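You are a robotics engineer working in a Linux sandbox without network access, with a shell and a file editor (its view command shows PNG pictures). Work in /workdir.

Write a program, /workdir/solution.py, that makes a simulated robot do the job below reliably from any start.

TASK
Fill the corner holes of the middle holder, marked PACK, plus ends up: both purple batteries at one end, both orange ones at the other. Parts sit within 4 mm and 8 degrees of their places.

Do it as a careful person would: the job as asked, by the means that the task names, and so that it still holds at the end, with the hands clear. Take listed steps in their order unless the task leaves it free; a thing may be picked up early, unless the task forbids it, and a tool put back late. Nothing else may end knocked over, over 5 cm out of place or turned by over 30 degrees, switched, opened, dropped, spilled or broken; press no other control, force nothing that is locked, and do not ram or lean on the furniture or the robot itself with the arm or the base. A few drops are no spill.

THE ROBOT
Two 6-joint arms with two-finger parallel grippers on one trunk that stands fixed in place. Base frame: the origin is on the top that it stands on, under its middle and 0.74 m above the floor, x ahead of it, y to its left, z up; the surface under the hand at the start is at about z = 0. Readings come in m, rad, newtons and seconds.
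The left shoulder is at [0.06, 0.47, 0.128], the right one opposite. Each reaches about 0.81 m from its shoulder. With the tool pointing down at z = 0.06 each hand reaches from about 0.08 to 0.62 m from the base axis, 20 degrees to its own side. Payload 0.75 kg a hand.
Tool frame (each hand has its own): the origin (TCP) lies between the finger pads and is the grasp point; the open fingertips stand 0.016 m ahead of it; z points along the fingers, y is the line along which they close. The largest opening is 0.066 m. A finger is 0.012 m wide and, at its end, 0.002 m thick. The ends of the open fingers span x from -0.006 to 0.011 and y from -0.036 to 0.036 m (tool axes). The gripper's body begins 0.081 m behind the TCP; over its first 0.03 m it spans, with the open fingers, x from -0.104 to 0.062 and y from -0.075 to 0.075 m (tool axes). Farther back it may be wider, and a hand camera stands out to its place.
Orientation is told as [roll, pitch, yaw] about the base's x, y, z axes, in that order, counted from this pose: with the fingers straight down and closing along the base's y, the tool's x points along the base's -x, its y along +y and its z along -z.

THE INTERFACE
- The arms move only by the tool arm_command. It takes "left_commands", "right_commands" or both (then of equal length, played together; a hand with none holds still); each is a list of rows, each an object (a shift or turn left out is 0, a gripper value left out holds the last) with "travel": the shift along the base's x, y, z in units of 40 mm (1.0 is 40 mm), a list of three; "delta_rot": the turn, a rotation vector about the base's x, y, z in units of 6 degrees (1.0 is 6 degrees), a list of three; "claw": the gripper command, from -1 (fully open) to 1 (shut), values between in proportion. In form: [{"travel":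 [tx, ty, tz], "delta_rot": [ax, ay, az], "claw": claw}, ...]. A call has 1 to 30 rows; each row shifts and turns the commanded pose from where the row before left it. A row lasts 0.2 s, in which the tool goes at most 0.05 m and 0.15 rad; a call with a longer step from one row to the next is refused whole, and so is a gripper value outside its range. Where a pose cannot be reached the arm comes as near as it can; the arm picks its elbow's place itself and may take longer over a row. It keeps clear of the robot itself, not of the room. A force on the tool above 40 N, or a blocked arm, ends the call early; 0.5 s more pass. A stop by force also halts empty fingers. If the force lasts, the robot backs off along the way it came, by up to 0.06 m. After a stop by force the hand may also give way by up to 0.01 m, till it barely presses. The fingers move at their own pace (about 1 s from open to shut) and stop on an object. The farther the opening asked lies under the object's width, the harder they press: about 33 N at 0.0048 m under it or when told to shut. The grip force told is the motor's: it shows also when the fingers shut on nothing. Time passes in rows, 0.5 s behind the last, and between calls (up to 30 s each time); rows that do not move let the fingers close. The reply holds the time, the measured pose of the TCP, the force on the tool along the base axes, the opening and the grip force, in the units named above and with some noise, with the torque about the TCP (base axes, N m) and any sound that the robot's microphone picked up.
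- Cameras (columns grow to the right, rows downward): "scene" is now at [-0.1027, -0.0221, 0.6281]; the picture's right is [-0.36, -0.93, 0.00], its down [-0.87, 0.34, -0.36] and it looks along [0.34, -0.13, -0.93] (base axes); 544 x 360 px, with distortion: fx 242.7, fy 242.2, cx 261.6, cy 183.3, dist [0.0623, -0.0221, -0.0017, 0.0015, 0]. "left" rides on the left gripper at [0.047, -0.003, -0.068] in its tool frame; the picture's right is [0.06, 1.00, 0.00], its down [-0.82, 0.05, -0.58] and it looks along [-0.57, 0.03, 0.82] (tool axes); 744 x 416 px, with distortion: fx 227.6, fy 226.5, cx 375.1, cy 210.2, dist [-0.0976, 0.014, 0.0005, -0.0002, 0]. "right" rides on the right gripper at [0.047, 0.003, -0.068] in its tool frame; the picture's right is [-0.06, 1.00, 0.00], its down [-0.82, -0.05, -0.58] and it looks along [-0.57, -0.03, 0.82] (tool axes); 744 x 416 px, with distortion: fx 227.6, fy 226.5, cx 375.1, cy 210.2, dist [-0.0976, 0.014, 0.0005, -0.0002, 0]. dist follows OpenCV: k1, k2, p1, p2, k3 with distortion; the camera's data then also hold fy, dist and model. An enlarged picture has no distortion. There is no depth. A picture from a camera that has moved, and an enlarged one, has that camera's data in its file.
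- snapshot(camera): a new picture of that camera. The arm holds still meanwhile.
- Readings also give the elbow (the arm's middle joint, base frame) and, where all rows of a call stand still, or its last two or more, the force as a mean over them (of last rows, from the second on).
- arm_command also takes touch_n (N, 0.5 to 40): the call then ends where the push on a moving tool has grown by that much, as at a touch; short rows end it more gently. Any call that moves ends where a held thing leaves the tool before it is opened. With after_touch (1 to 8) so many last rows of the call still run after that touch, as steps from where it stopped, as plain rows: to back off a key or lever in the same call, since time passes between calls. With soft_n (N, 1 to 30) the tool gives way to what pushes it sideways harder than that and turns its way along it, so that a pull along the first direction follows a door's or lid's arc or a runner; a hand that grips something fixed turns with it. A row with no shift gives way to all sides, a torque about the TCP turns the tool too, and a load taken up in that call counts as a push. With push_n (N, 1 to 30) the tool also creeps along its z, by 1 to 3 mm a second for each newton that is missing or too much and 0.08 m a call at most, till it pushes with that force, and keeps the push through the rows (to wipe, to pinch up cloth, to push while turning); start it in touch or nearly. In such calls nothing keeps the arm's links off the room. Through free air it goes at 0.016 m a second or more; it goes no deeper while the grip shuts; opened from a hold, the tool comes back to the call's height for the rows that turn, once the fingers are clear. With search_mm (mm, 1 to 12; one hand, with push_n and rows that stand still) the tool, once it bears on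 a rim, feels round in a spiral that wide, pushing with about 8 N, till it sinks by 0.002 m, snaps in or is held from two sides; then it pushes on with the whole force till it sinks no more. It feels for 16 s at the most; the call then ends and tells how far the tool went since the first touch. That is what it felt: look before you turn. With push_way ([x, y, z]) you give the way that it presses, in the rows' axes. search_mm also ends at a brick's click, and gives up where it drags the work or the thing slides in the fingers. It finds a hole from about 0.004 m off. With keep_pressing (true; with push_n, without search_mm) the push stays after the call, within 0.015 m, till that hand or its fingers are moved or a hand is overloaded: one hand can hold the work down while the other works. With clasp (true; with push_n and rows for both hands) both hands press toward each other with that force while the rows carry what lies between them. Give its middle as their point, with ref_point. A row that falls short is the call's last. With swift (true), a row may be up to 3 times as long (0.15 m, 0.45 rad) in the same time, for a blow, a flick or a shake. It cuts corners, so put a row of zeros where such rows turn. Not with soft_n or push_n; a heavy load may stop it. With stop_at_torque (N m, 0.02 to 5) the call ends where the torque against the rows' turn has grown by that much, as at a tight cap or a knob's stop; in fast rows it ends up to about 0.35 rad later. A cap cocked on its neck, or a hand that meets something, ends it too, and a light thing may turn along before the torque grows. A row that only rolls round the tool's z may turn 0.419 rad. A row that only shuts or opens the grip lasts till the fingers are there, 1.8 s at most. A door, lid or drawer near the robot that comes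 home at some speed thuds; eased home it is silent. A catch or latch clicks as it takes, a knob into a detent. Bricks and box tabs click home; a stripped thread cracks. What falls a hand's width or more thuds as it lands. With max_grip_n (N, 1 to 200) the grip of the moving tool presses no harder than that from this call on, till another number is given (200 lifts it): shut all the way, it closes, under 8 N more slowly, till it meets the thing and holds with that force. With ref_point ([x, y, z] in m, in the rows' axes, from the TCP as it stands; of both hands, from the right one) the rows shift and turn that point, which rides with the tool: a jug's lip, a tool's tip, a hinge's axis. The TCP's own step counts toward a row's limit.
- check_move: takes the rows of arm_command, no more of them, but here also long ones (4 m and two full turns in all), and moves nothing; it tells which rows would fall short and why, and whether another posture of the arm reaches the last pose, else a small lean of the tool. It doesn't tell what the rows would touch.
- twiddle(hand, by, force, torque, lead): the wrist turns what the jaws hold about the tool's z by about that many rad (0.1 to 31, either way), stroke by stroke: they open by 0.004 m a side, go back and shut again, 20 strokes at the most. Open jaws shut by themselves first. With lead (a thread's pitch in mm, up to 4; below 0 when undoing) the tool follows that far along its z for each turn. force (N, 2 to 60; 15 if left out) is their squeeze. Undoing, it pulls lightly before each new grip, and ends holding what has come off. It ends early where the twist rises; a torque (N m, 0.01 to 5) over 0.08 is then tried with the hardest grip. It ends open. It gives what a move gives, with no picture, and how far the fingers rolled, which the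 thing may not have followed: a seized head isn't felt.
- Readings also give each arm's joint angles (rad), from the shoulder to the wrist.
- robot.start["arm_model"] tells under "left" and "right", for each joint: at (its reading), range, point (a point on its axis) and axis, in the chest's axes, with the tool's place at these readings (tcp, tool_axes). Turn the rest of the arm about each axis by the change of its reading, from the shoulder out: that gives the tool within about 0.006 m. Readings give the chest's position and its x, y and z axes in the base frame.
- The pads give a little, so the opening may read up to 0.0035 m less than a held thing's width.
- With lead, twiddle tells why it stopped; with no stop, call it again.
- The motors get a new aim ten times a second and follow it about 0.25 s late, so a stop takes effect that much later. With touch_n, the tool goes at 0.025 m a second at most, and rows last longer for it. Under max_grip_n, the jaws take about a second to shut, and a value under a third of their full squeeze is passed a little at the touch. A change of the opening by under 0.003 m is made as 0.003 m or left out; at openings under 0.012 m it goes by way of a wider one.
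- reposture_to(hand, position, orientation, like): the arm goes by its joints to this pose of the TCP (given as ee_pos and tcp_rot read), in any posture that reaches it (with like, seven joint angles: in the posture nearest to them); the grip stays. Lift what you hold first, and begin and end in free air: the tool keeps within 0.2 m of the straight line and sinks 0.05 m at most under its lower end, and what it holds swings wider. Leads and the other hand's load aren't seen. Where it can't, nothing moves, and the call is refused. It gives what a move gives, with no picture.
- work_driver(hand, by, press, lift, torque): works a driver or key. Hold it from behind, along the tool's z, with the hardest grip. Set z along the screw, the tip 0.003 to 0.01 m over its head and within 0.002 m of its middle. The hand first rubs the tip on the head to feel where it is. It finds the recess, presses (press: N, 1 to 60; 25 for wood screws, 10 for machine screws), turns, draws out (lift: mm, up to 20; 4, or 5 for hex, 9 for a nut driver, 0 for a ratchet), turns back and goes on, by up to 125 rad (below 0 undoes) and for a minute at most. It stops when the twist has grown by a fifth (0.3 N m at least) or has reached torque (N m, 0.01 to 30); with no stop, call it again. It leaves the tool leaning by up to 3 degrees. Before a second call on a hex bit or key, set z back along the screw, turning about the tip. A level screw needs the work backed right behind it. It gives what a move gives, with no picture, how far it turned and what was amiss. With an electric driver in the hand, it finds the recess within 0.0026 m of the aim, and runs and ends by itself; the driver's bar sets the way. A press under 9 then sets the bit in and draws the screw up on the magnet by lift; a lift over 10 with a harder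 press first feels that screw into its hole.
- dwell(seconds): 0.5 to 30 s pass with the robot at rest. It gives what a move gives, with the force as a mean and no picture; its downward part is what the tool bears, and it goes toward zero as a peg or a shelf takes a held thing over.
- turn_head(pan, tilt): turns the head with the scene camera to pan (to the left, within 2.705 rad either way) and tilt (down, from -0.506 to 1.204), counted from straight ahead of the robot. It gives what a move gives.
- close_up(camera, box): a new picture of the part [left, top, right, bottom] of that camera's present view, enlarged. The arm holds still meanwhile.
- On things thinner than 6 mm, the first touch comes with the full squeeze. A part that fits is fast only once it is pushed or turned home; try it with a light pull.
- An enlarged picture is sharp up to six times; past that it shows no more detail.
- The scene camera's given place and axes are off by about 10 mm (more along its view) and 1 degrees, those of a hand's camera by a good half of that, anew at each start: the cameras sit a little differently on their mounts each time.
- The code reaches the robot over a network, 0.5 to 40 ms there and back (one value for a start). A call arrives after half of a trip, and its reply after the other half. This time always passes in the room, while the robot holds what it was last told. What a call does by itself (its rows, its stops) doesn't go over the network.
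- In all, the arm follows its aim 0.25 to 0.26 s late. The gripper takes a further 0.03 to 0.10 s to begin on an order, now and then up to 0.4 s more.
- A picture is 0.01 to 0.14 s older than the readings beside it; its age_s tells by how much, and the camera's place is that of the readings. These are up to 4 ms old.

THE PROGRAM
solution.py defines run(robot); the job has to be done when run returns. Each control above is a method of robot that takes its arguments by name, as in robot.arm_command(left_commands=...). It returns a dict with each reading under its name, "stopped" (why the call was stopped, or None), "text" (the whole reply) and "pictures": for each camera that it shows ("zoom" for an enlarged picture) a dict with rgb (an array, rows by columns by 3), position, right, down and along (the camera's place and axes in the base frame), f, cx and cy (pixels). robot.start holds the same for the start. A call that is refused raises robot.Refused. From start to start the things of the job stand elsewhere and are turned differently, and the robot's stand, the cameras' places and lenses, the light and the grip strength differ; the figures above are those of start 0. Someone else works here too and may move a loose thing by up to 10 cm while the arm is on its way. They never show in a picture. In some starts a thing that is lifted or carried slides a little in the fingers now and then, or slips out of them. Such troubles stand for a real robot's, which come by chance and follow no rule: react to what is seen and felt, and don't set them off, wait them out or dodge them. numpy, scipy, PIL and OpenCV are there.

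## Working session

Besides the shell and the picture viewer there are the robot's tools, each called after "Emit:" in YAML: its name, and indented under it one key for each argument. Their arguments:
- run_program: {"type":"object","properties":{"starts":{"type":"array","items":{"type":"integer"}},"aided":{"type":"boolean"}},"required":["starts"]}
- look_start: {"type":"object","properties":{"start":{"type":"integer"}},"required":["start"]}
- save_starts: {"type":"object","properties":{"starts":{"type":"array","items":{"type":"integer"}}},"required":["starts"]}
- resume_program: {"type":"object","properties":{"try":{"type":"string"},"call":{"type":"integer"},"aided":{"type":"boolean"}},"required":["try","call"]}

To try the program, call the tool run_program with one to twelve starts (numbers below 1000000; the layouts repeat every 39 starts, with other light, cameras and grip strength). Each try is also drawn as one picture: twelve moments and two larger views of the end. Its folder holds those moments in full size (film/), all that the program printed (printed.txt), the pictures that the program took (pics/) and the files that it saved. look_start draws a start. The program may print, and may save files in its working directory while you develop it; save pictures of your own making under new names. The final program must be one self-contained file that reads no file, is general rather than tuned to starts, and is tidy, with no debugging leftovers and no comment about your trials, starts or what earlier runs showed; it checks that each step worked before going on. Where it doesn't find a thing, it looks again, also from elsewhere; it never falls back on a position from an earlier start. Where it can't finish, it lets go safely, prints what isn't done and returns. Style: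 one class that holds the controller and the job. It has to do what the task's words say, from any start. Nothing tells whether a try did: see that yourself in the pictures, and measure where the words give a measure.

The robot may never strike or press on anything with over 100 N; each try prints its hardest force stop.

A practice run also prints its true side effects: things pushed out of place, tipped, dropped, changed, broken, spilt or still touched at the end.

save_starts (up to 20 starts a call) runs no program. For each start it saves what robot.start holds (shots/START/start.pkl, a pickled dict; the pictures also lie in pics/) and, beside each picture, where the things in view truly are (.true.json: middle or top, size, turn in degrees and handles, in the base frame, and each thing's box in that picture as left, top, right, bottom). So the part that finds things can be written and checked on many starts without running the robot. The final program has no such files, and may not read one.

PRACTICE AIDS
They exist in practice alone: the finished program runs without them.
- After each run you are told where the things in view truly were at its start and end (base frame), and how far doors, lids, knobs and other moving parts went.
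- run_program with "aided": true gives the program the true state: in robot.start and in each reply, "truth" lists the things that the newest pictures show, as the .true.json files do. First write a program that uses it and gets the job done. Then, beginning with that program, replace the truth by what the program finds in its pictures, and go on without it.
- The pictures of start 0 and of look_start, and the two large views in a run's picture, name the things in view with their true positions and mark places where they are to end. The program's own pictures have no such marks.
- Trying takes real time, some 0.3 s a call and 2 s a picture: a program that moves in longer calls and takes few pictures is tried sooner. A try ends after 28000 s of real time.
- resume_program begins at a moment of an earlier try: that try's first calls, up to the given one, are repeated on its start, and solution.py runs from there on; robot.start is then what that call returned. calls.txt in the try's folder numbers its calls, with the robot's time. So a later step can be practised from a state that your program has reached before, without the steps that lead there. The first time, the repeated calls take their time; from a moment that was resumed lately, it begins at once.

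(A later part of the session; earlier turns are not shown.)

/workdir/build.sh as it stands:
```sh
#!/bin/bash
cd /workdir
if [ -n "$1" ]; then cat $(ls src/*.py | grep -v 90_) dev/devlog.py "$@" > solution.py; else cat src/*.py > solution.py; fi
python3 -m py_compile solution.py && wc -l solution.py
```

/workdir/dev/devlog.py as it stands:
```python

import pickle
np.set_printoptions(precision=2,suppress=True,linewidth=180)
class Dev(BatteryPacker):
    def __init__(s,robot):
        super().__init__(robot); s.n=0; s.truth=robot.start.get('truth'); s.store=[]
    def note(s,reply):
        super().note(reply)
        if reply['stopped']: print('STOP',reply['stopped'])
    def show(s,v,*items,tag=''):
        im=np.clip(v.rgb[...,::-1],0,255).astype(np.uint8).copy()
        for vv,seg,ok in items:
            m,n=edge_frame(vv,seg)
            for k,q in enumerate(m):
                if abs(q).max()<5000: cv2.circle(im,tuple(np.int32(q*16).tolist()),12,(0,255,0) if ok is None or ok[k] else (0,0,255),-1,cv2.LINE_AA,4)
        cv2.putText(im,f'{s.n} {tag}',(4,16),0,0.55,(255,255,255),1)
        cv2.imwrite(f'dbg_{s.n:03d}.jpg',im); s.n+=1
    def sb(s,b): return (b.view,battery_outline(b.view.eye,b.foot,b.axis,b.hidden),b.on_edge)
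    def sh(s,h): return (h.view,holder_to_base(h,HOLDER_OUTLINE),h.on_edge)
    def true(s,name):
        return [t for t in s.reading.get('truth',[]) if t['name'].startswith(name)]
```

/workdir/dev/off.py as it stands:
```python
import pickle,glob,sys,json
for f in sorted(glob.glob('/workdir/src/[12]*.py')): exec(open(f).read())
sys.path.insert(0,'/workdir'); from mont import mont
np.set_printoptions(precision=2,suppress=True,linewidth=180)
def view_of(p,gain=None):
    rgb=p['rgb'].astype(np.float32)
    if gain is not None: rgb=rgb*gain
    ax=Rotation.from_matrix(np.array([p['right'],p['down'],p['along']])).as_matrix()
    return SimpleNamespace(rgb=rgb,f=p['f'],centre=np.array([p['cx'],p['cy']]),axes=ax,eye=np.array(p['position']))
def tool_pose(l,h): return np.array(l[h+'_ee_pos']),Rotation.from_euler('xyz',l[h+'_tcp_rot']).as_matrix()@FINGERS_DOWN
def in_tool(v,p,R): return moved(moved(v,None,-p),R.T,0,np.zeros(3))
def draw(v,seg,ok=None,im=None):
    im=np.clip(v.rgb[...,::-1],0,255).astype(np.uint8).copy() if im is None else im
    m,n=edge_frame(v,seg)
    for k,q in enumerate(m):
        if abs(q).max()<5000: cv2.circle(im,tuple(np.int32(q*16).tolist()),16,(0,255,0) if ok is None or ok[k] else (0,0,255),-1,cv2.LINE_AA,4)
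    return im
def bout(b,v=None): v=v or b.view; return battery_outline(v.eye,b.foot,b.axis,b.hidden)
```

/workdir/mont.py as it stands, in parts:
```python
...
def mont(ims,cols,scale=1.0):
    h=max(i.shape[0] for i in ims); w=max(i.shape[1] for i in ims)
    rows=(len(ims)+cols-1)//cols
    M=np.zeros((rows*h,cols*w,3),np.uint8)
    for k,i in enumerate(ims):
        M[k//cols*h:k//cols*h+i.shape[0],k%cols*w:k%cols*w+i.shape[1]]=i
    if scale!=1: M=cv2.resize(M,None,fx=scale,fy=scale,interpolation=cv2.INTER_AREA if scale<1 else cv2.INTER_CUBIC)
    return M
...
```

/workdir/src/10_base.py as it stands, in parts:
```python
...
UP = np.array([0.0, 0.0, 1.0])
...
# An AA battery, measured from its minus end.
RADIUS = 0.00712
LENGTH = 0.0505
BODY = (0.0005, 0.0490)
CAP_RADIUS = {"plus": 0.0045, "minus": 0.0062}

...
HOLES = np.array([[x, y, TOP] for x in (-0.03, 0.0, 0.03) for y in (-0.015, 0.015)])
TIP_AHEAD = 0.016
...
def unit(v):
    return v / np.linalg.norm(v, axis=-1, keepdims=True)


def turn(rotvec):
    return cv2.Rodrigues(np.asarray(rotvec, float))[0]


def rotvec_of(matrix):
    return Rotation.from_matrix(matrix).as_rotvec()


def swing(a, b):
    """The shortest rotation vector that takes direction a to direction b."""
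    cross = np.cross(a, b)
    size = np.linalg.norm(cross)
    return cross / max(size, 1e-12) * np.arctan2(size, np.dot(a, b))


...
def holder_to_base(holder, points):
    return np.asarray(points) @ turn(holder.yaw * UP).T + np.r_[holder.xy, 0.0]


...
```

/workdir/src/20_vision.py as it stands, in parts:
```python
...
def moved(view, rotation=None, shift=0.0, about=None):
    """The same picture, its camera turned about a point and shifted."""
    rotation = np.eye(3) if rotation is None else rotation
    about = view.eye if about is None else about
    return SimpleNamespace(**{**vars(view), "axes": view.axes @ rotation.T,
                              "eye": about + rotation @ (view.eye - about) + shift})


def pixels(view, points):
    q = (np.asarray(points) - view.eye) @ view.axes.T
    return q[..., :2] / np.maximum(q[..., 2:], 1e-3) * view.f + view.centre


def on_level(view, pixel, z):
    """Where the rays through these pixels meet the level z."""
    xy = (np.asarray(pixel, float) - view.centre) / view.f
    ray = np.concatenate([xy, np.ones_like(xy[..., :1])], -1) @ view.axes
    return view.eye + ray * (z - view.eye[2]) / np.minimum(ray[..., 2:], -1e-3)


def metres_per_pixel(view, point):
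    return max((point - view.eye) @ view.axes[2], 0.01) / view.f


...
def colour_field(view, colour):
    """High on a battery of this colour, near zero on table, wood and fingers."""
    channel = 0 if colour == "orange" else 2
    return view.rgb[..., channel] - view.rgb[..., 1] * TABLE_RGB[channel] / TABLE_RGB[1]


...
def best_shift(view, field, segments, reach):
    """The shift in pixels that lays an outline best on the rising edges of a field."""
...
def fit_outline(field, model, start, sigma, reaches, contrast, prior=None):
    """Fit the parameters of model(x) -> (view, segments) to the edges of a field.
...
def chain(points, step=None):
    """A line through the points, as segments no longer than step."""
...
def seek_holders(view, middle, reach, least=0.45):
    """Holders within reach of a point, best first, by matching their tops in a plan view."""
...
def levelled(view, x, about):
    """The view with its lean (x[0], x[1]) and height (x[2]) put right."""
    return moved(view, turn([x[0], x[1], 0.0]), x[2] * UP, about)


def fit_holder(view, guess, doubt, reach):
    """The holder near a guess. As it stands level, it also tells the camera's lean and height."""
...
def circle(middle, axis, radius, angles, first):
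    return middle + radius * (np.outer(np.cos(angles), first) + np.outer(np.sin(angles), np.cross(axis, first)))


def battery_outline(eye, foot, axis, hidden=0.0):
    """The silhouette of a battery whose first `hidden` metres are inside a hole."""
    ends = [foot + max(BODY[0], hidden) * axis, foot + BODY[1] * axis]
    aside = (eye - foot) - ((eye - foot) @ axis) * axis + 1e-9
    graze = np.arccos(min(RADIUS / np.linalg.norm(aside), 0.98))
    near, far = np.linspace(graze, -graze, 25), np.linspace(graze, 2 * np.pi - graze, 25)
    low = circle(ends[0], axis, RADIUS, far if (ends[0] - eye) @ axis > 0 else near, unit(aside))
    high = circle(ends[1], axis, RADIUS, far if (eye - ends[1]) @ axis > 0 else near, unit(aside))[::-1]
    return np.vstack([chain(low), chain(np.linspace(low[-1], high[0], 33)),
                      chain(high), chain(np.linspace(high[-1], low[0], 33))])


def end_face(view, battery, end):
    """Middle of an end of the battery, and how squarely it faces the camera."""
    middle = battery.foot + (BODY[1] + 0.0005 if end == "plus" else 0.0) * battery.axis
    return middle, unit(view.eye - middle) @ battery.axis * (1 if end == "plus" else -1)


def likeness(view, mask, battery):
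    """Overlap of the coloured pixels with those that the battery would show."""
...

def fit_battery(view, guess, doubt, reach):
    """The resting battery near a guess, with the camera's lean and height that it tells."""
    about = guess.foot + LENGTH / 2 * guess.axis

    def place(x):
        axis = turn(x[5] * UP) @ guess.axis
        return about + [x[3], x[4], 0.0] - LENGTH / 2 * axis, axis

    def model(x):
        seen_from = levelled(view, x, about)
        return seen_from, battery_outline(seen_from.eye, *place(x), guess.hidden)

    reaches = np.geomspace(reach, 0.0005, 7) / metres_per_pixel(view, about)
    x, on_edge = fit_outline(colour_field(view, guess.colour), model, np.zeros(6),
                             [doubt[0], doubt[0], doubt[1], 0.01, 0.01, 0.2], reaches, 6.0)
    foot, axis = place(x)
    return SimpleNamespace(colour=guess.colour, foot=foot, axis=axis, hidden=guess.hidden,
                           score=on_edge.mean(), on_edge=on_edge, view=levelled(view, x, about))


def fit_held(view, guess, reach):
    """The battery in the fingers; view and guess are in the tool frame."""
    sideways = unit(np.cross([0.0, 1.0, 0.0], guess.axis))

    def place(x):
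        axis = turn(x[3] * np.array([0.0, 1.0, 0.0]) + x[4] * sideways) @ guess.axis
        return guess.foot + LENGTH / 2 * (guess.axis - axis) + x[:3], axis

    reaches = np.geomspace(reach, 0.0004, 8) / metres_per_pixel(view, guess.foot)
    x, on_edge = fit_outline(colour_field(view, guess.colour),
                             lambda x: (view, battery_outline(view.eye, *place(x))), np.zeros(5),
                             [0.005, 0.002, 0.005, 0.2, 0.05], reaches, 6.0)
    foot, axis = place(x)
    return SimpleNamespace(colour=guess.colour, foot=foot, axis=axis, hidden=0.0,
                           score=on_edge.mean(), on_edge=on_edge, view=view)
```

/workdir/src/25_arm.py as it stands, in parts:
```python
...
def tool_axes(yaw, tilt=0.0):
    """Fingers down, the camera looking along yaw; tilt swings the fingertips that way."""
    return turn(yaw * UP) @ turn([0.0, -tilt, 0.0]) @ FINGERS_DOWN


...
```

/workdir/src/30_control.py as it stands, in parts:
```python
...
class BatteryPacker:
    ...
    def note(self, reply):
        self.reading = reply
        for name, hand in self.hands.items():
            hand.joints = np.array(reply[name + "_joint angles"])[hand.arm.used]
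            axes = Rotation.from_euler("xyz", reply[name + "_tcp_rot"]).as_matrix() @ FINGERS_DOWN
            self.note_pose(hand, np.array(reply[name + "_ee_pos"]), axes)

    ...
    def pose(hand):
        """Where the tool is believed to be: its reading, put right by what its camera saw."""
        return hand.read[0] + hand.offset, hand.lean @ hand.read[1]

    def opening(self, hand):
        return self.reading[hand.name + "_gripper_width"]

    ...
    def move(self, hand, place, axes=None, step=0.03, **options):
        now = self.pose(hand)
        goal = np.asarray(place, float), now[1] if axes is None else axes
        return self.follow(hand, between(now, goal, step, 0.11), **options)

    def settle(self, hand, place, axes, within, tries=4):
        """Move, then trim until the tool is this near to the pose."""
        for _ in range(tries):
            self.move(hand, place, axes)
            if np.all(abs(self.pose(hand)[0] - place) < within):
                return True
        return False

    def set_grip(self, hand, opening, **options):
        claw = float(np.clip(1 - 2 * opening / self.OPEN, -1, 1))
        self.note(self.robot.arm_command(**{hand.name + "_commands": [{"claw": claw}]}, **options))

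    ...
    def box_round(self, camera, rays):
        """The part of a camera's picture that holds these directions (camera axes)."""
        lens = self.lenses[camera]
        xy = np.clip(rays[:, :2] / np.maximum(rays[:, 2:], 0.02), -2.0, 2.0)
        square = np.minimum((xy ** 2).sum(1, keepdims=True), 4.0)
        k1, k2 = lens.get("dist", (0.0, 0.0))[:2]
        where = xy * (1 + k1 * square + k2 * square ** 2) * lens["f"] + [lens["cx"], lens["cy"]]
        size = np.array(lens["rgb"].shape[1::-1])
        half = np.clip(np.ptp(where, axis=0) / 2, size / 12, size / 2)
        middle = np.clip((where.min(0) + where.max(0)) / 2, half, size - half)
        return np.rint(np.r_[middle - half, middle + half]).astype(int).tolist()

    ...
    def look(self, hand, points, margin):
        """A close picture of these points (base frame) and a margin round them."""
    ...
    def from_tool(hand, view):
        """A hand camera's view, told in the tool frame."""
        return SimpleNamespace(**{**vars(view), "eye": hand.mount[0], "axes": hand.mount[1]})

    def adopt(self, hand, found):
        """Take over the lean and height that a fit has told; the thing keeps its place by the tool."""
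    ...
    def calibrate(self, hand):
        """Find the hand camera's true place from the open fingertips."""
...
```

```bash
cd /workdir
sed -i 's/PLAY = np.array(.*/PLAY = np.array([0.002, 0.011, 0.004, 0.003, 0.003, 0.002])/' src/30_control.py
python3 - <<'E'
import re
s=open('/workdir/src/30_control.py').read()
s=s.replace("half = np.clip(np.ptp(where, axis=0) / 2, size / 12, size / 2)","half = size * np.clip((np.ptp(where, axis=0) / size).max(), 1 / 6, 1) / 2")
open('/workdir/src/30_control.py','w').write(s)
s=open('/workdir/src/20_vision.py').read()
i=s.index('def fit_held'); 
s=s[:i]+'''def fit_held(view, guess, reach, hidden=0.0):
    """The battery in the fingers; view and guess are in the tool frame."""
    sideways = unit(np.cross([0.0, 1.0, 0.0], guess.axis))
    field = colour_field(view, guess.colour)

    def place(x):
        axis = turn(x[3] * np.array([0.0, 1.0, 0.0]) + x[4] * sideways) @ guess.axis
        return guess.foot + LENGTH / 2 * (guess.axis - axis) + x[:3], axis

    reaches = np.geomspace(reach, 0.0004, 8) / metres_per_pixel(view, guess.foot)
    x, on_edge = fit_outline(field, lambda x: (view, battery_outline(view.eye, *place(x), hidden)), np.zeros(5),
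                             [0.005, 0.002, 0.005, 0.2, 0.05], reaches, 6.0)
    foot, axis = place(x)
    return SimpleNamespace(colour=guess.colour, foot=foot, axis=axis, hidden=hidden,
                           score=on_edge.mean(), on_edge=on_edge, view=view)


'''
open('/workdir/src/20_vision.py','w').write(s)
E
cat > dev/rig.py <<'E'
class Rig(Dev):
    def pick(s,yaw=0,colour='orange'):
        robot=s.robot
        L,Rr=s.hands['left'],s.hands['right']; h=s.h=L if colour=='orange' else Rr; o=Rr if h is L else L
        s.move(o,[0.38,0.3*o.side,0.22],tool_axes(0))
        s.move(h,[0.3,0.12*h.side,0.15],tool_axes(0)); print(s.calibrate(h),(h.mount[0]-h.given_mount[0])*1e3)
        T=robot.start['truth']
        B=max([t for t in T if t['name']==colour+' battery'],key=lambda t:t['centre'][0])
        y0=[t for t in T if t['name']=='purple battery' and t['centre'][2]>0.05][0]['centre'][1]+0.018
        b=SimpleNamespace(colour=colour,foot=np.r_[B['centre'][:2],0],axis=UP,hidden=0.0)
        s.set_grip(h,0.036)
        A=s.A=tool_axes(yaw)
        for k,z in enumerate((0.11,0.075,0.047)):
            s.settle(h,b.foot+z*UP,A,0.0015)
            v=s.look(h,[b.foot,b.foot+LENGTH*UP],0.035 if k==0 else 0.012)
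            if k==0:
                c=b.foot+0.025*UP
                sh=best_shift(v,colour_field(v,colour),battery_outline(v.eye,b.foot,UP),0.03/metres_per_pixel(v,c))
                b.foot=on_level(v,pixels(v,c)+sh,0.025)-0.025*UP
            b=s.adopt(h,fit_battery(v,b,(0.07,0.01),0.004))
        s.set_grip(h,0.0); print(s.opening(h),s.reading[h.name+'_grip_force'])
        p,R=s.pose(h); s.held=SimpleNamespace(colour=colour,foot=(b.foot-p)@R,axis=UP@R,hidden=0.0); print('pred',s.held.foot*1e3,s.held.axis)
        s.move(h,p+0.08*UP); s.inhand('lifted')
        s.H=SimpleNamespace(xy=np.array([0.11,y0]),yaw=np.pi/2); s.hole=HOLES[4 if h is L else 0]
        s.move(h,*s.goal([0,0,0.06])); s.see('first',True)
        s.move(h,*s.goal([0,0,0.02])); s.see('')
    def inhand(s,tag):
        h=s.h; held=s.held
        p,R=s.pose(h); v=s.look(h,p+np.array([held.foot,held.foot+LENGTH*held.axis])@R.T,0.011)
        s.held=held=fit_held(s.from_tool(h,v),held,0.003); s.show(v,s.sb(held),tag=tag); print(tag,'held',held.foot*1e3,np.degrees(held.axis[:2]),round(held.score,2),s.opening(h))
    def goal(s,d,axis=UP):
        R=turn(swing(s.A@s.held.axis,axis))@s.A
        return holder_to_base(s.H,s.hole)+d-R@s.held.foot,R
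    def foot(s):
        p,R=s.pose(s.h); return p+R@s.held.foot-holder_to_base(s.H,s.hole)
    def see(s,tag,first=False):
        h=s.h; H=s.H
        p,R=s.pose(h); v=s.look(h,np.vstack([holder_to_base(H,HOLES),p-0.005*R[:,2]]),0.05 if first else 0.012)
        if first: H=seek_holders(v,H.xy,0.05)[0]
        s.H=H=s.adopt(h,fit_holder(v,H,(0.05,0.01),0.004 if first else 0.003))
        hid=max(0,-s.foot()[2]); held=fit_held(s.from_tool(h,v),s.held,0.002,hid)
        d=held.foot+LENGTH*held.axis-s.held.foot-LENGTH*s.held.axis
        if not first and hid==0: s.held=held
        p,R=s.pose(h); s.show(v,s.sh(H),s.sb(held),tag=tag)
        print(f'{tag:8s}H',H.xy*1e3,round(np.degrees(H.yaw),1),round(H.score,2),'dtop',(d*1e3).round(1),np.degrees(held.axis[:2]).round(1),round(held.score,2),'| foot',(s.foot()*1e3).round(1),np.degrees(R@held.axis)[:2].round(1),s.reading[h.name+'_ft_force'])
    def align(s,d,axis=UP,tol=0.0008):
        s.settle(s.h,*s.goal(d,axis),np.array([tol,tol,0.0012]),5)
E
cat > dev/e7.py <<'E'
def run(robot):
    s=Rig(robot); s.pick(); h=s.h
    for d in ([2,0],[0,2],[-2,0],[0,-2]):
        s.align(np.r_[d,3]*1e-3); s.see('pre')
        r=robot.arm_command(left_commands=[{}]*3,push_n=4,search_mm=5); s.note(r); h.aim=h.joints; h.slack=np.zeros(6)
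        print([l for l in r['text'].split('\n') if not l.startswith(('left','right','chest','head'))])
        s.see('post'); print([(t['centre'],t['tilt'],t['yaw']) for t in s.true('orange')+s.true('pack')])
        s.move(h,s.pose(h)[0]+(0.015-s.foot()[2])*UP,step=0.005); s.inhand('up')
E
./build.sh dev/rig.py dev/e7.py
```

```text
668 solution.py
```

Emit:
run_program:
  starts: [1]
  aided: true

```text
start 1: the program ran to its end; ended at 102 s after 53 calls; force stops 0; side effects: pack cell4 is still touched; picture: runs/011_start1/film.png
truly, at the start (base frame, m): purple battery middle [0.111, 0.032, 0.056], turned -70.0 degrees; purple battery middle [0.167, -0.052, 0.025], turned 3.0 degrees; orange battery middle [-0.003, 0.125, 0.025], turned 59.0 degrees; orange battery middle [0.243, 0.128, 0.025], turned 77.0 degrees; pack holder middle [0.11, 0.05, 0.015], turned -90.0 degrees; lithium rack middle [0.11, 0.31, 0.015], turned -90.0 degrees; small stock bin middle [0.5, 0.33, 0.035], turned -93.0 degrees; alkaline rack middle [0.11, -0.21, 0.015], turned -90.0 degrees; small stock bin middle [0.5, 0.47, 0.035], turned -88.0 degrees
truly, at the end (base frame, m): purple battery middle [0.116, 0.054, 0.055], turned -74.0 degrees; purple battery middle [0.167, -0.052, 0.025], turned 3.0 degrees; orange battery middle [-0.003, 0.125, 0.025], turned 59.0 degrees; orange battery middle [0.136, 0.085, 0.068], turned 77.0 degrees; pack holder middle [0.116, 0.072, 0.015], turned -94.0 degrees; lithium rack middle [0.11, 0.31, 0.015], turned -90.0 degrees; alkaline rack middle [0.11, -0.21, 0.015], turned -90.0 degrees; small stock bin middle [0.5, 0.33, 0.035], turned -93.0 degrees
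True [4.88 3.74 0.  ]
0.013 22.2
pred [-1.88 -0.75 46.61] [ 0.  0. -1.]
lifted held [-1.77 -0.37 45.16] [0.91 1.24] 0.67 0.013
first   H [110.66  47.82] 93.6 0.92 dtop [-3.3 -0.4  3.4] [-1.4  1. ] 0.68 | foot [ 2.7  0.7 57.4] [1.5 0.1] [-1.0, 6.1, -1.9]
        H [112.6   48.17] 93.9 0.84 dtop [-3.2 -0.3  3.2] [-1.6  0.9] 0.66 | foot [ 1.1 -1.8 20.2] [2.4 0.4] [-0.4, 0.2, 2.0]
pre     H [112.27  47.65] 93.9 0.82 dtop [ 0.8  0.  -0.8] [-1.   0.8] 0.6 | foot [2.3 0.8 2.5] [-0.6 -0.4] [-1.0, -0.2, -3.5]
['t: 38.5', 'the left tool went since the first touch: [-0.0053, -0.0031, -0.0003]']
post    H [110.38  49.09] 93.7 0.05 dtop [-1.3 -0.3  0.7] [-1.5  0.5] 0.46 | foot [  0.3 -11.8  -6.4] [-0.4  1.9] [2.4, -8.3, 6.7]
[([-0.003, 0.125, 0.025], 0, 59.0), ([0.122, 0.071, 0.056], 1, 77.0), ([0.104, 0.067, 0.015], 0, -92.0)]
up held [-1.44  0.31 46.16] [-1.39 -0.11] 0.64 0.013
pre     H [112.53  49.8 ] 90.9 0.05 dtop [-1.  -0.1  1.1] [-2.1  0. ] 0.62 | foot [-1.5  1.7  3.7] [-0.8 -0.4] [-0.5, 3.4, 0.0]
['t: 59.2', 'the left tool went since the first touch: [0.009, 0.0065, -0.0003]']
post    H [114.   47.7] 90.8 0.08 dtop [-1.  -0.1  0.7] [-3.  -0.4] 0.67 | foot [7.4 6.  0.1] [-0.1 -0.3] [-1.6, 7.7, 9.4]
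[([-0.003, 0.125, 0.025], 0, 59.0), ([0.133, 0.085, 0.056], 0, 77.0), ([0.117, 0.073, 0.015], 0, -93.0)]
up held [-1.52  0.35 46.16] [-1.61 -0.23] 0.61 0.013
pre     H [115.1   46.51] 89.7 0.08 dtop [-2.  -0.1  1.9] [-3.2 -0.4] 0.58 | foot [-2.4  1.9  4.4] [0.8 0.1] [0.3, -6.9, -1.2]
['t: 80.4', 'the left tool went since the first touch: [-0.0062, -0.0014, -0.0002]']
post    H [115.13  48.8 ] 90.5 0.13 dtop [ 0.7 -0.  -0.7] [-1.8 -0.4] 0.61 | foot [-5.5 -3.7 -0.2] [-3.7  1.7] [2.3, -7.7, 7.5]
[([-0.003, 0.125, 0.025], 0, 59.0), ([0.119, 0.077, 0.056], 2, 77.0), ([0.11, 0.062, 0.015], 0, -93.0)]
up held [-2.2   0.31 46.2 ] [-0.78 -0.24] 0.63 0.013
pre     H [109.07  51.02] 90.1 0.19 dtop [-1.1 -0.1  1. ] [-1.9 -0.3] 0.62 | foot [ 2.7 -5.  -1. ] [5.8 0.7] [-1.9, 5.6, -1.2]
['t: 100.0', 'the left tool went since the first touch: [0.0071, 0.0071, -0.0003]']
post    H [109.16  51.52] 91.6 0.06 dtop [-0.6  0.1  0.5] [-3.1  0.2] 0.71 | foot [10.2 -0.7 -5.9] [6.8 2. ] [-2.6, 7.7, 7.6]
[([-0.003, 0.125, 0.025], 0, 59.0), ([0.134, 0.084, 0.056], 4, 77.0), ([0.116, 0.072, 0.015], 0, -94.0)]
up held [-3.2   0.07 45.73] [1.21 0.17] 0.65 0.013
```

```bash
cd /workdir; cat $(ls -d runs/*/ | tail -1)printed.txt | head -12
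```

```text
True [4.88 3.74 0.  ]
0.013 22.2
pred [-1.88 -0.75 46.61] [ 0.  0. -1.]
lifted held [-1.77 -0.37 45.16] [0.91 1.24] 0.67 0.013
first   H [110.66  47.82] 93.6 0.92 dtop [-3.3 -0.4  3.4] [-1.4  1. ] 0.68 | foot [ 2.7  0.7 57.4] [1.5 0.1] [-1.0, 6.1, -1.9]
        H [112.6   48.17] 93.9 0.84 dtop [-3.2 -0.3  3.2] [-1.6  0.9] 0.66 | foot [ 1.1 -1.8 20.2] [2.4 0.4] [-0.4, 0.2, 2.0]
pre     H [112.27  47.65] 93.9 0.82 dtop [ 0.8  0.  -0.8] [-1.   0.8] 0.6 | foot [2.3 0.8 2.5] [-0.6 -0.4] [-1.0, -0.2, -3.5]
['t: 38.5', 'the left tool went since the first touch: [-0.0053, -0.0031, -0.0003]']
post    H [110.38  49.09] 93.7 0.05 dtop [-1.3 -0.3  0.7] [-1.5  0.5] 0.46 | foot [  0.3 -11.8  -6.4] [-0.4  1.9] [2.4, -8.3, 6.7]
[([-0.003, 0.125, 0.025], 0, 59.0), ([0.122, 0.071, 0.056], 1, 77.0), ([0.104, 0.067, 0.015], 0, -92.0)]
up held [-1.44  0.31 46.16] [-1.39 -0.11] 0.64 0.013
pre     H [112.53  49.8 ] 90.9 0.05 dtop [-1.  -0.1  1.1] [-2.1  0. ] 0.62 | foot [-1.5  1.7  3.7] [-0.8 -0.4] [-0.5, 3.4, 0.0]
```

```bash
cd /workdir/runs/011_start1; f=$(ls pics/*zoom.png | sed -n 5p); python3 - <<E
import cv2,numpy as np
a=cv2.imread('$f'); b=cv2.imread('dbg_000.jpg')
g=lambda i:(255*(i/255.)**0.7).astype(np.uint8)[:,220:520]
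cv2.imwrite('/tmp/m.png',cv2.resize(np.hstack([g(a),g(b)]),None,fx=2,fy=2,interpolation=cv2.INTER_CUBIC))
E
```

```text
(no output)
```

View /tmp/m.png

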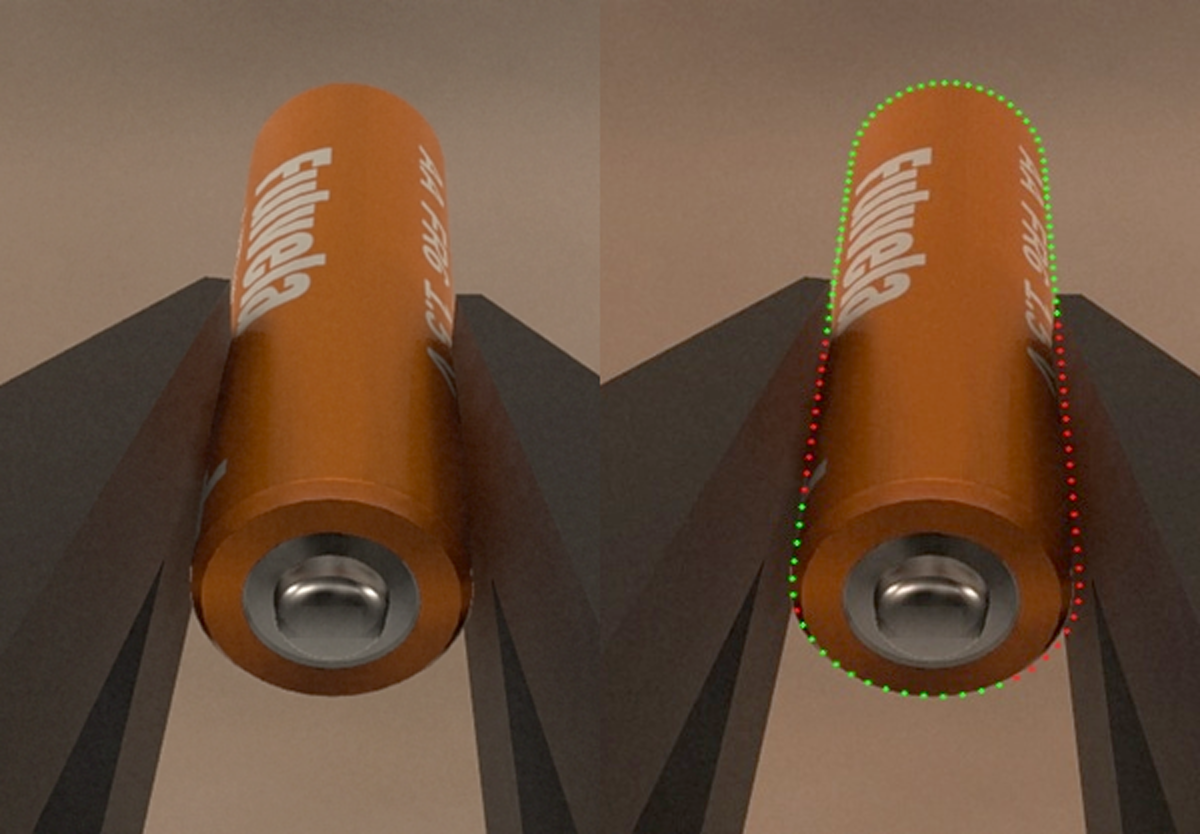

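```bash
cd /workdir; cat > dev/e8.py <<'E'
def run(robot):
    s=Dev(robot); L,Rr=s.hands['left'],s.hands['right']; h=Rr
    s.move(L,[0.38,0.3,0.22],tool_axes(0))
    s.move(h,[0.3,-0.12,0.15],tool_axes(0)); print(s.calibrate(h))
    out=[]
    for yaw,p in ((0,[0.13,0.02,0.125]),(0.8,[0.12,0.0,0.125]),(1.57,[0.14,0.02,0.125]),(2.4,[0.16,0.0,0.125]),(3.0,[0.17,0.02,0.125]),(3.0,[0.21,0.02,0.12]),(1.57,[0.14,-0.04,0.115])):
        s.move(h,p,tool_axes(yaw))
        for pts in ([[0.11,0.005,0.03],[0.11,0.095,0.03],[0.08,0.05,0.03],[0.14,0.05,0.03]],[[0.111,0.032,0.03],[0.111,0.032,0.08]],[[0.173,0.004,0],[0.173,0.004,0.05]]):
            v=s.look(h,pts,0.02); v.rgb=v.rgb.astype(np.float16); out.append(v)
    pickle.dump(out,open('out.pkl','wb'))
E
./build.sh dev/e8.py
python3 - <<'E'
s=open('/workdir/src/20_vision.py').read()
a=s.index('def battery_outline'); b=s.index('def end_face')
s=s[:a]+'''def battery_outline(eye, foot, axis, hidden=0.0):
    """The silhouette of a battery whose first `hidden` metres are inside a hole."""
    ends = [foot + max(BODY[0], hidden) * axis, foot + BODY[1] * axis]
    aside = (eye - foot) - ((eye - foot) @ axis) * axis + 1e-9
    graze = np.arccos(min(RADIUS / np.linalg.norm(aside), 0.98))
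    near, far = np.linspace(graze, -graze, 25), np.linspace(graze, 2 * np.pi - graze, 25)
    low = circle(ends[0], axis, RADIUS, far if (ends[0] - eye) @ axis > 0 else near, unit(aside))
    high = circle(ends[1], axis, RADIUS, far if (eye - ends[1]) @ axis > 0 else near, unit(aside))[::-1]
    return np.vstack([chain(low), chain(np.linspace(low[-1], high[0], 33)),
                      chain(high), chain(np.linspace(high[-1], low[0], 33))])


def cap_outline(foot, axis):
    """The rim of the bare metal round the plus nub."""
    first = unit(np.cross(axis, [0.6, 0.8, 0.05]))
    return chain(circle(foot + SHOULDER * axis, axis, CAP_RADIUS["plus"], np.linspace(0, 2 * np.pi, 49), first))


'''+s[b:]
open('/workdir/src/20_vision.py','w').write(s)
s=open('/workdir/src/10_base.py').read()
s=s.replace("CAP_RADIUS =","SHOULDER = 0.0493\nCAP_RADIUS =")
open('/workdir/src/10_base.py','w').write(s)
E
```

```text
623 solution.py
```

Emit:
run_program:
  starts: [33]
  aided: true

```text
start 33: the program ran to its end; ended at 18 s after 31 calls; force stops 0; side effects: none; picture: runs/012_start33/film.png
truly, at the start (base frame, m): purple battery middle [0.111, 0.032, 0.056], turned -70.0 degrees; purple battery middle [0.04, -0.153, 0.025], turned -177.0 degrees; orange battery middle [0.242, 0.133, 0.025], turned 30.0 degrees; orange battery middle [0.173, 0.004, 0.025], turned -94.0 degrees; small stock bin middle [0.5, 0.33, 0.035], turned -93.0 degrees; lithium rack middle [0.11, 0.31, 0.015], turned -90.0 degrees; small stock bin middle [0.5, 0.47, 0.035], turned -88.0 degrees; alkaline rack middle [0.11, -0.21, 0.015], turned -90.0 degrees; pack holder middle [0.11, 0.05, 0.015], turned -90.0 degrees
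truly, at the end (base frame, m): purple battery middle [0.111, 0.032, 0.056], turned -70.0 degrees; purple battery middle [0.04, -0.153, 0.025], turned -177.0 degrees; orange battery middle [0.242, 0.133, 0.025], turned 30.0 degrees; orange battery middle [0.173, 0.004, 0.025], turned -94.0 degrees; pack holder middle [0.11, 0.05, 0.015], turned -90.0 degrees; alkaline rack middle [0.11, -0.21, 0.015], turned -90.0 degrees; small stock bin middle [0.5, 0.33, 0.035], turned -93.0 degrees; small stock bin middle [0.5, 0.47, 0.035], turned -88.0 degrees; lithium rack middle [0.11, 0.31, 0.015], turned -90.0 degrees
True
```

```bash
cd /workdir; cat > dev/t2.py <<'E'
exec(open('/workdir/dev/off.py').read())
from scipy.optimize import least_squares
V=pickle.load(open(sorted(glob.glob('runs/*start33/out.pkl'))[-1],'rb'))
for v in V: v.rgb=v.rgb.astype(np.float32)
data={'purple':[],'orange':[]}; ims=[]
for k in range(0,len(V),3):
    v=V[k]; H=fit_holder(v,seek_holders(v,np.array([0.11,0.05]),0.05)[0],(0.07,0.01),0.004); H=fit_holder(H.view,H,(0.07,0.01),0.001)
    Rz=turn((np.pi/2-H.yaw)*UP); vv=moved(H.view,Rz,np.r_[[0.11,0.05]-H.xy,0],np.r_[H.xy,0])
    print(H.score,np.degrees(rotvec_of(vv.axes.T@v.axes)))
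    for w,col,foot in ((V[k+1],'purple',[0.111,0.032,0.03]),(V[k+2],'orange',[0.173,0.004,0])):
        w.eye,w.axes=vv.eye,vv.axes
        b=fit_battery(w,SimpleNamespace(colour=col,foot=np.array(foot),axis=UP,hidden=0.0),(1e-5,1e-6),0.003)
        b2=fit_battery(w,b,(0.1,0.02),0.001)
        print('   ',col,b.foot*1e3,round(b.score,2),'free',np.degrees(rotvec_of(b2.view.axes.T@w.axes)),(np.linalg.norm(b2.view.eye-b2.foot)-np.linalg.norm(w.eye-b.foot))*1e3,b2.score)
        F=colour_field(w,col)
        def model(x):
            global RADIUS,BODY,SHOULDER
            RADIUS=x[2]; BODY=(x[3],x[4]); SHOULDER=x[5]; CAP_RADIUS['plus']=x[6]
            f=np.r_[x[:2],foot[2]]
            return w,np.vstack([battery_outline(w.eye,f,UP),cap_outline(f,UP)])
        x0=np.r_[b.foot[:2],0.00712,0.0005,0.049,0.0493,0.0045]
        x,ok=fit_outline(F,model,x0,[.002,.002,.0005,1e-6,.002,.002,.001],[6,5,4,3,2.5,2.5],6.0)
        print('        ',x*1e3,ok.mean()); ims.append(draw(*model(x),ok)); model(x0)
cv2.imwrite('/tmp/m.png',mont([i[:,150:600] for i in ims[:8]],4,0.8))
E
python3 dev/t2.py
```

```text
0.969047619047619 [-0.44  1.14  4.34]
    purple [110.85  32.3   30.  ] 0.7 free [-0.24  0.19  0.  ] 1.0552946329195345 0.8214285714285714
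         [110.85  32.3    7.12   0.5   47.83  48.8    4.5 ] 0.84375
    orange [172.31   3.86   0.  ] 0.77 free [ 0.05  0.68 -0.  ] 1.6946894549828007 0.9642857142857143
         [172.27   3.87   7.08   0.5   47.85  48.66   4.41] 0.93125
0.7523809523809524 [-0.24  1.12  4.29]
    purple [111.19  32.85  30.  ] 0.63 free [-0.55  0.09  0.  ] 1.7567502648590527 0.8660714285714286
         [111.15  32.79   7.07   0.5   47.88  48.57   4.55] 0.7875
    orange [172.89   4.21   0.  ] 0.76 free [-0.46  0.74  0.  ] 1.3733211466692985 0.8839285714285714
         [172.9    4.17   7.11   0.5   47.66  48.44   4.43] 0.89375
0.9476190476190476 [-0.22  1.38  4.25]
    purple [110.65  32.86  30.  ] 0.79 free [-0.98 -0.32 -0.  ] 0.8032515224246639 0.9642857142857143
         [110.63  32.89   7.14   0.5   47.55  48.42   4.51] 0.9125
    orange [172.03   4.15   0.  ] 0.8 free [-0.47  0.1  -0.  ] 1.5236584435529277 0.9910714285714286
         [172.09   4.12   7.14   0.5   47.35  47.91   4.34] 0.875
0.888095238095238 [-0.39  1.45  4.27]
    purple [110.75  32.76  30.  ] 0.74 free [-0.47 -0.52 -0.  ] 1.6238535012247646 0.9732142857142857
         [110.82  32.73   7.07   0.5   48.16  48.8    4.49] 0.95625
    orange [172.74   4.07   0.  ] 0.74 free [-0.45 -0.18 -0.  ] 0.8586203289222272 0.8839285714285714
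         [172.7    4.1    7.15   0.5   47.53  48.48   4.42] 0.88125
0.8857142857142857 [-0.59  1.27  4.21]
    purple [110.43  32.76  30.  ] 0.75 free [-0.28 -0.85  0.  ] 1.1376767021987755 0.9196428571428571
         [110.44  32.74   7.11   0.5   48.11  48.8    4.48] 0.94375
    orange [172.17   4.04   0.  ] 0.89 free [-0.03 -0.39  0.  ] 0.4908144211261678 0.9910714285714286
         [172.13   4.02   7.14   0.5   47.86  48.94   4.45] 0.98125
0.9619047619047619 [-0.43  1.4   4.34]
    purple [110.69  32.39  30.  ] 0.68 free [-0.17 -1.   -0.  ] 1.4324505747540794 0.8660714285714286
         [110.73  32.36   7.1    0.5   48.26  48.73   4.49] 0.8875
    orange [172.83   3.64   0.  ] 0.79 free [ 0.05 -0.85 -0.  ] 1.1774861194309705 0.9910714285714286
         [172.85   3.65   7.11   0.5   47.75  48.65   4.46] 0.98125
0.8761904761904762 [-0.34  1.1   4.18]
    purple [110.89  33.15  30.  ] 0.71 free [-0.8  -0.01 -0.  ] 2.036780712143776 0.9464285714285714
         [110.95  33.06   7.04   0.5   48.19  48.6    4.51] 0.95
    orange [172.72   4.5    0.  ] 0.79 free [-0.97  0.28 -0.  ] 1.674549084202781 1.0
         [172.71   4.46   7.1    0.5   47.73  48.4    4.43] 1.0
```

```bash
cd /workdir; python3 - <<'E'
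s=open('/workdir/src/10_base.py').read()
s=s.replace("RADIUS = 0.00712","RADIUS = 0.0071").replace("BODY = (0.0005, 0.0490)","BODY = (0.0005, 0.0479)").replace("SHOULDER = 0.0493","SHOULDER = 0.04865").replace('"plus": 0.0045','"plus": 0.00447')
open('/workdir/src/10_base.py','w').write(s)
s=open('/workdir/src/20_vision.py').read()
s=s.replace("(BODY[1] + 0.0005 if end","(SHOULDER if end")
a=s.index('def fit_battery')
s=s[:a]+'''def fit_battery(view, guess, doubt, reach):
    """The resting battery near a guess, with the camera's lean and height that it tells."""
    about = guess.foot + LENGTH / 2 * guess.axis
    capped = end_face(view, guess, "plus")[1] > 0.55

    def place(x):
        axis = turn(x[5] * UP) @ guess.axis
        return about + [x[3], x[4], 0.0] - LENGTH / 2 * axis, axis

    def model(x):
        seen_from = levelled(view, x, about)
        outline = battery_outline(seen_from.eye, *place(x), guess.hidden)
        return seen_from, np.vstack([outline, cap_outline(*place(x))]) if capped else outline

    reaches = np.geomspace(reach, 0.0005, 7) / metres_per_pixel(view, about)
    x, on_edge = fit_outline(colour_field(view, guess.colour), model, np.zeros(6),
                             [doubt[0], doubt[0], doubt[1], 0.01, 0.01, 0.2], reaches, 6.0)
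    foot, axis = place(x)
    return SimpleNamespace(colour=guess.colour, foot=foot, axis=axis, hidden=guess.hidden,
                           score=on_edge.mean(), on_edge=on_edge, view=levelled(view, x, about), outline=model(x)[1])


def fit_held(view, guess, reach, hidden=0.0, doubt=1.0):
    """The battery in the fingers; view and guess are in the tool frame."""
    sideways = unit(np.cross([0.0, 1.0, 0.0], guess.axis))
    capped = end_face(view, guess, "plus")[1] > 0.55

    def place(x):
        axis = turn(x[3] * np.array([0.0, 1.0, 0.0]) + x[4] * sideways) @ guess.axis
        return guess.foot + LENGTH / 2 * (guess.axis - axis) + x[:3], axis

    def outline(x):
        segments = battery_outline(view.eye, *place(x), hidden)
        return np.vstack([segments, cap_outline(*place(x))]) if capped else segments

    points = outline(np.zeros(5))[:, 0]
    shaded = (abs(points[:, 1]) > 0.0052) & (points[:, 2] < TIP_AHEAD + 0.001) & (abs(points[:, 0]) < 0.013)
    reaches = np.geomspace(reach, 0.0003, 8) / metres_per_pixel(view, guess.foot)
    x, on_edge = fit_outline(colour_field(view, guess.colour), lambda x: (view, outline(x)[~shaded]), np.zeros(5),
                             doubt * np.array([0.004, 0.001, 0.004, 0.15, 0.02]), reaches, 6.0)
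    foot, axis = place(x)
    return SimpleNamespace(colour=guess.colour, foot=foot, axis=axis, hidden=hidden,
                           score=on_edge.mean(), on_edge=on_edge, view=view, outline=outline(x)[~shaded])


'''
open('/workdir/src/20_vision.py','w').write(s)
s=open('/workdir/dev/devlog.py').read()
s=s.replace("battery_outline(b.view.eye,b.foot,b.axis,b.hidden)","b.outline")
open('/workdir/dev/devlog.py','w').write(s)
s=open('/workdir/dev/rig.py').read()
s=s.replace("held=fit_held(s.from_tool(h,v),s.held,0.002,hid)","held=fit_held(s.from_tool(h,v),s.held,0.002,hid,0.1)").replace("        if not first and hid==0: s.held=held\n","")
open('/workdir/dev/rig.py','w').write(s)
E
cat > dev/e9.py <<'E'
def run(robot):
    s=Rig(robot); s.pick(); h=s.h
    low=np.array([1.,0,0]); side=np.array([0,1.,0]); al=np.radians(12); ax=np.cos(al)*UP+np.sin(al)*low
    for e in (0,1.5,-1.5):
        off=e*1e-3*side
        s.align(off-0.003*low+0.006*UP,ax); s.see('pre')
        s.align(off-0.003*low+0.004*UP,ax); s.see('pre2')
        s.move(h,*s.goal(off-0.003*low-0.000*UP,ax),step=0.002); s.see('dip')
        s.move(h,*s.goal(off+0.0015*low-0.002*UP,ax),step=0.002); s.see('sweep')
        s.move(h,*s.goal(0.001*low-0.006*UP,unit(ax+UP)),step=0.002); s.see('half')
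        s.move(h,*s.goal(-0.014*UP,UP),step=0.002); s.see('deep')
        print([(t['centre'],t['tilt'],t['yaw']) for t in s.true('orange')+s.true('pack')])
        s.move(h,*s.goal(0.012*UP),step=0.005); s.inhand('up')
E
./build.sh dev/rig.py dev/e9.py
```

```text
687 solution.py
```

Emit:
run_program:
  starts: [1]
  aided: true

```text
start 1: the program ran to its end; ended at 57 s after 79 calls; force stops 0; side effects: pack cell4 is still touched; picture: runs/013_start1/film.png
truly, at the start (base frame, m): purple battery middle [0.111, 0.032, 0.056], turned -70.0 degrees; purple battery middle [0.167, -0.052, 0.025], turned 3.0 degrees; orange battery middle [-0.003, 0.125, 0.025], turned 59.0 degrees; orange battery middle [0.243, 0.128, 0.025], turned 77.0 degrees; pack holder middle [0.11, 0.05, 0.015], turned -90.0 degrees; lithium rack middle [0.11, 0.31, 0.015], turned -90.0 degrees; small stock bin middle [0.5, 0.33, 0.035], turned -93.0 degrees; alkaline rack middle [0.11, -0.21, 0.015], turned -90.0 degrees; small stock bin middle [0.5, 0.47, 0.035], turned -88.0 degrees
truly, at the end (base frame, m): purple battery middle [0.113, 0.044, 0.055], turned -70.0 degrees; purple battery middle [0.167, -0.052, 0.025], turned 3.0 degrees; orange battery middle [-0.003, 0.125, 0.025], turned 59.0 degrees; orange battery middle [0.125, 0.094, 0.059], turned 77.0 degrees; pack holder middle [0.112, 0.062, 0.015], turned -90.0 degrees; lithium rack middle [0.11, 0.31, 0.015], turned -90.0 degrees; alkaline rack middle [0.11, -0.21, 0.015], turned -90.0 degrees; small stock bin middle [0.5, 0.33, 0.035], turned -93.0 degrees
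] [12.1  0.1] [-1.5, 3.5, -0.2]
dip     H [112.55  46.47] 93.9 0.78 dtop [0. 0. 0.] [0.9 1.7] 0.56 | foot [-2.1 -1.5  2.8] [12.   0.3] [0.1, 1.6, 1.0]
sweep   H [112.91  46.39] 93.9 0.83 dtop [ 0.1 -0.   0. ] [1.  1.7] 0.58 | foot [ 0.6 -0.7 -1.2] [11.6  0.1] [0.0, 0.4, 2.1]
half    H [113.01  47.16] 93.6 0.8 dtop [ 0.1 -0.   0. ] [0.9 1.7] 0.57 | foot [ 0.5 -1.9 -6.9] [ 6.5 -0.4] [2.3, -8.0, -0.9]
deep    H [112.64  48.33] 93.7 0.75 dtop [ 0.  -0.   0.1] [0.9 1.7] 0.62 | foot [  0.6  -0.4 -14.3] [-0.  -0.5] [1.6, -7.6, -0.6]
[([-0.003, 0.125, 0.025], 0, 59.0), ([0.125, 0.081, 0.042], 2, 77.0), ([0.11, 0.05, 0.015], 0, -90.0)]
up held [-1.27  0.17 45.71] [0.31 0.08] 0.92 0.013
pre     H [112.2   49.71] 94.6 0.84 dtop [ 0. -0.  0.] [0.2 0.1] 0.91 | foot [-1.3 -2.2  6.8] [11.6  0.9] [1.9, -6.9, -2.0]
pre2    H [113.81  50.04] 94.7 0.78 dtop [ 0.1 -0.   0. ] [0.4 0.1] 0.87 | foot [-5.   1.   4.5] [11.8  0.2] [1.2, -4.7, -2.2]
dip     H [113.45  49.83] 94.7 0.79 dtop [-0.  -0.   0.1] [0.3 0.1] 0.9 | foot [-1.8  0.   2. ] [11.8  0.7] [-0.1, 0.0, 2.7]
sweep   H [113.58  50.33] 94.7 0.81 dtop [ 0. -0.  0.] [0.3 0.1] 0.87 | foot [-1.5  1.1  0.4] [12.   0.3] [-2.7, 4.9, 3.6]
half    H [115.64  52.22] 93.3 0.81 dtop [-0. -0.  0.] [-0.4  0.1] 0.79 | foot [-0.1  0.2 -7.5] [ 7.  -1.1] [2.0, -7.5, -0.4]
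deep    H [115.98  52.5 ] 92.7 0.77 dtop [ 0. -0.  0.] [-0.3  0.1] 0.79 | foot [ -0.1  -0.7 -13.8] [0.6 0.1] [1.7, -7.8, -1.4]
[([-0.003, 0.125, 0.025], 0, 59.0), ([0.129, 0.084, 0.042], 0, 77.0), ([0.114, 0.055, 0.015], 0, -91.0)]
up held [-1.25  0.14 45.75] [0.26 0.13] 0.93 0.013
pre     H [115.64  52.77] 93.4 0.84 dtop [ 0.1 -0.   0. ] [0.2 0.1] 0.89 | foot [-1.1 -2.1  6.4] [11.1  0.7] [-2.3, 6.2, -1.0]
pre2    H [116.25  52.98] 93.3 0.81 dtop [ 0. -0. -0.] [0.3 0.1] 0.89 | foot [-4.  -2.1  5.4] [12.8  0.1] [-2.3, 5.2, -1.0]
dip     H [116.5   53.05] 93.3 0.82 dtop [ 0. -0. -0.] [0.3 0.1] 0.87 | foot [-1.6 -4.1  1.5] [11.8  0.4] [0.7, -0.3, 3.8]
sweep   H [116.28  53.01] 93.3 0.82 dtop [ 0. -0.  0.] [0.2 0.1] 0.87 | foot [-1.5 -3.9  1.4] [11.7  0.3] [-0.1, 0.8, 8.7]
half    H [116.1   53.56] 93.2 0.81 dtop [-0.  -0.   0.1] [0.2 0.2] 0.83 | foot [-1.6 -3.8  0.7] [6.3 0.7] [-0.4, -5.1, 8.9]
deep    H [116.02  53.98] 93.2 0.82 dtop [-0.  0. -0.] [0.2 0.1] 0.07 | foot [ 6.3 -3.4 -6. ] [-0.5  0.8] [-0.8, 0.1, 20.8]
[([-0.003, 0.125, 0.025], 0, 59.0), ([0.133, 0.083, 0.056], 12, 77.0), ([0.114, 0.056, 0.015], 0, -91.0)]
up held [-3.76  0.27 45.53] [ 4.78 -0.65] 0.11 0.0132
```

```bash
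cd /workdir; cat $(ls -d runs/*/ | tail -1)printed.txt | head -14
```

```text
True [ 4.88  3.74 -0.  ]
0.013 21.9
pred [-0.91 -2.61 46.84] [ 0.01  0.01 -1.  ]
lifted held [-2.42 -1.22 46.35] [0.96 1.71] 0.49 0.013
first   H [110.33  47.69] 93.6 0.91 dtop [ 0.1 -0.1  0.1] [0.9 1.7] 0.72 | foot [ 2.2 -0.2 57.3] [-0.2  0.1] [-1.3, 6.1, -1.8]
        H [111.7  48.2] 93.8 0.83 dtop [ 0.  -0.   0.1] [1.  1.7] 0.57 | foot [ 0.1 -1.7 23.6] [-0.1  0.6] [0.0, -0.3, 2.1]
pre     H [112.9  46.7] 93.9 0.8 dtop [ 0.1 -0.  -0. ] [0.9 1.7] 0.57 | foot [-3.8  0.8  5.5] [12.1  0.7] [2.5, -7.1, -0.9]
pre2    H [112.77  46.49] 93.9 0.8 dtop [ 0.1 -0.  -0. ] [0.9 1.7] 0.57 | foot [-2.9  0.4  3.5] [12.1  0.1] [-1.5, 3.5, -0.2]
dip     H [112.55  46.47] 93.9 0.78 dtop [0. 0. 0.] [0.9 1.7] 0.56 | foot [-2.1 -1.5  2.8] [12.   0.3] [0.1, 1.6, 1.0]
sweep   H [112.91  46.39] 93.9 0.83 dtop [ 0.1 -0.   0. ] [1.  1.7] 0.58 | foot [ 0.6 -0.7 -1.2] [11.6  0.1] [0.0, 0.4, 2.1]
half    H [113.01  47.16] 93.6 0.8 dtop [ 0.1 -0.   0. ] [0.9 1.7] 0.57 | foot [ 0.5 -1.9 -6.9] [ 6.5 -0.4] [2.3, -8.0, -0.9]
deep    H [112.64  48.33] 93.7 0.75 dtop [ 0.  -0.   0.1] [0.9 1.7] 0.62 | foot [  0.6  -0.4 -14.3] [-0.  -0.5] [1.6, -7.6, -0.6]
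[([-0.003, 0.125, 0.025], 0, 59.0), ([0.125, 0.081, 0.042], 2, 77.0), ([0.11, 0.05, 0.015], 0, -90.0)]
up held [-1.27  0.17 45.71] [0.31 0.08] 0.92 0.013
```

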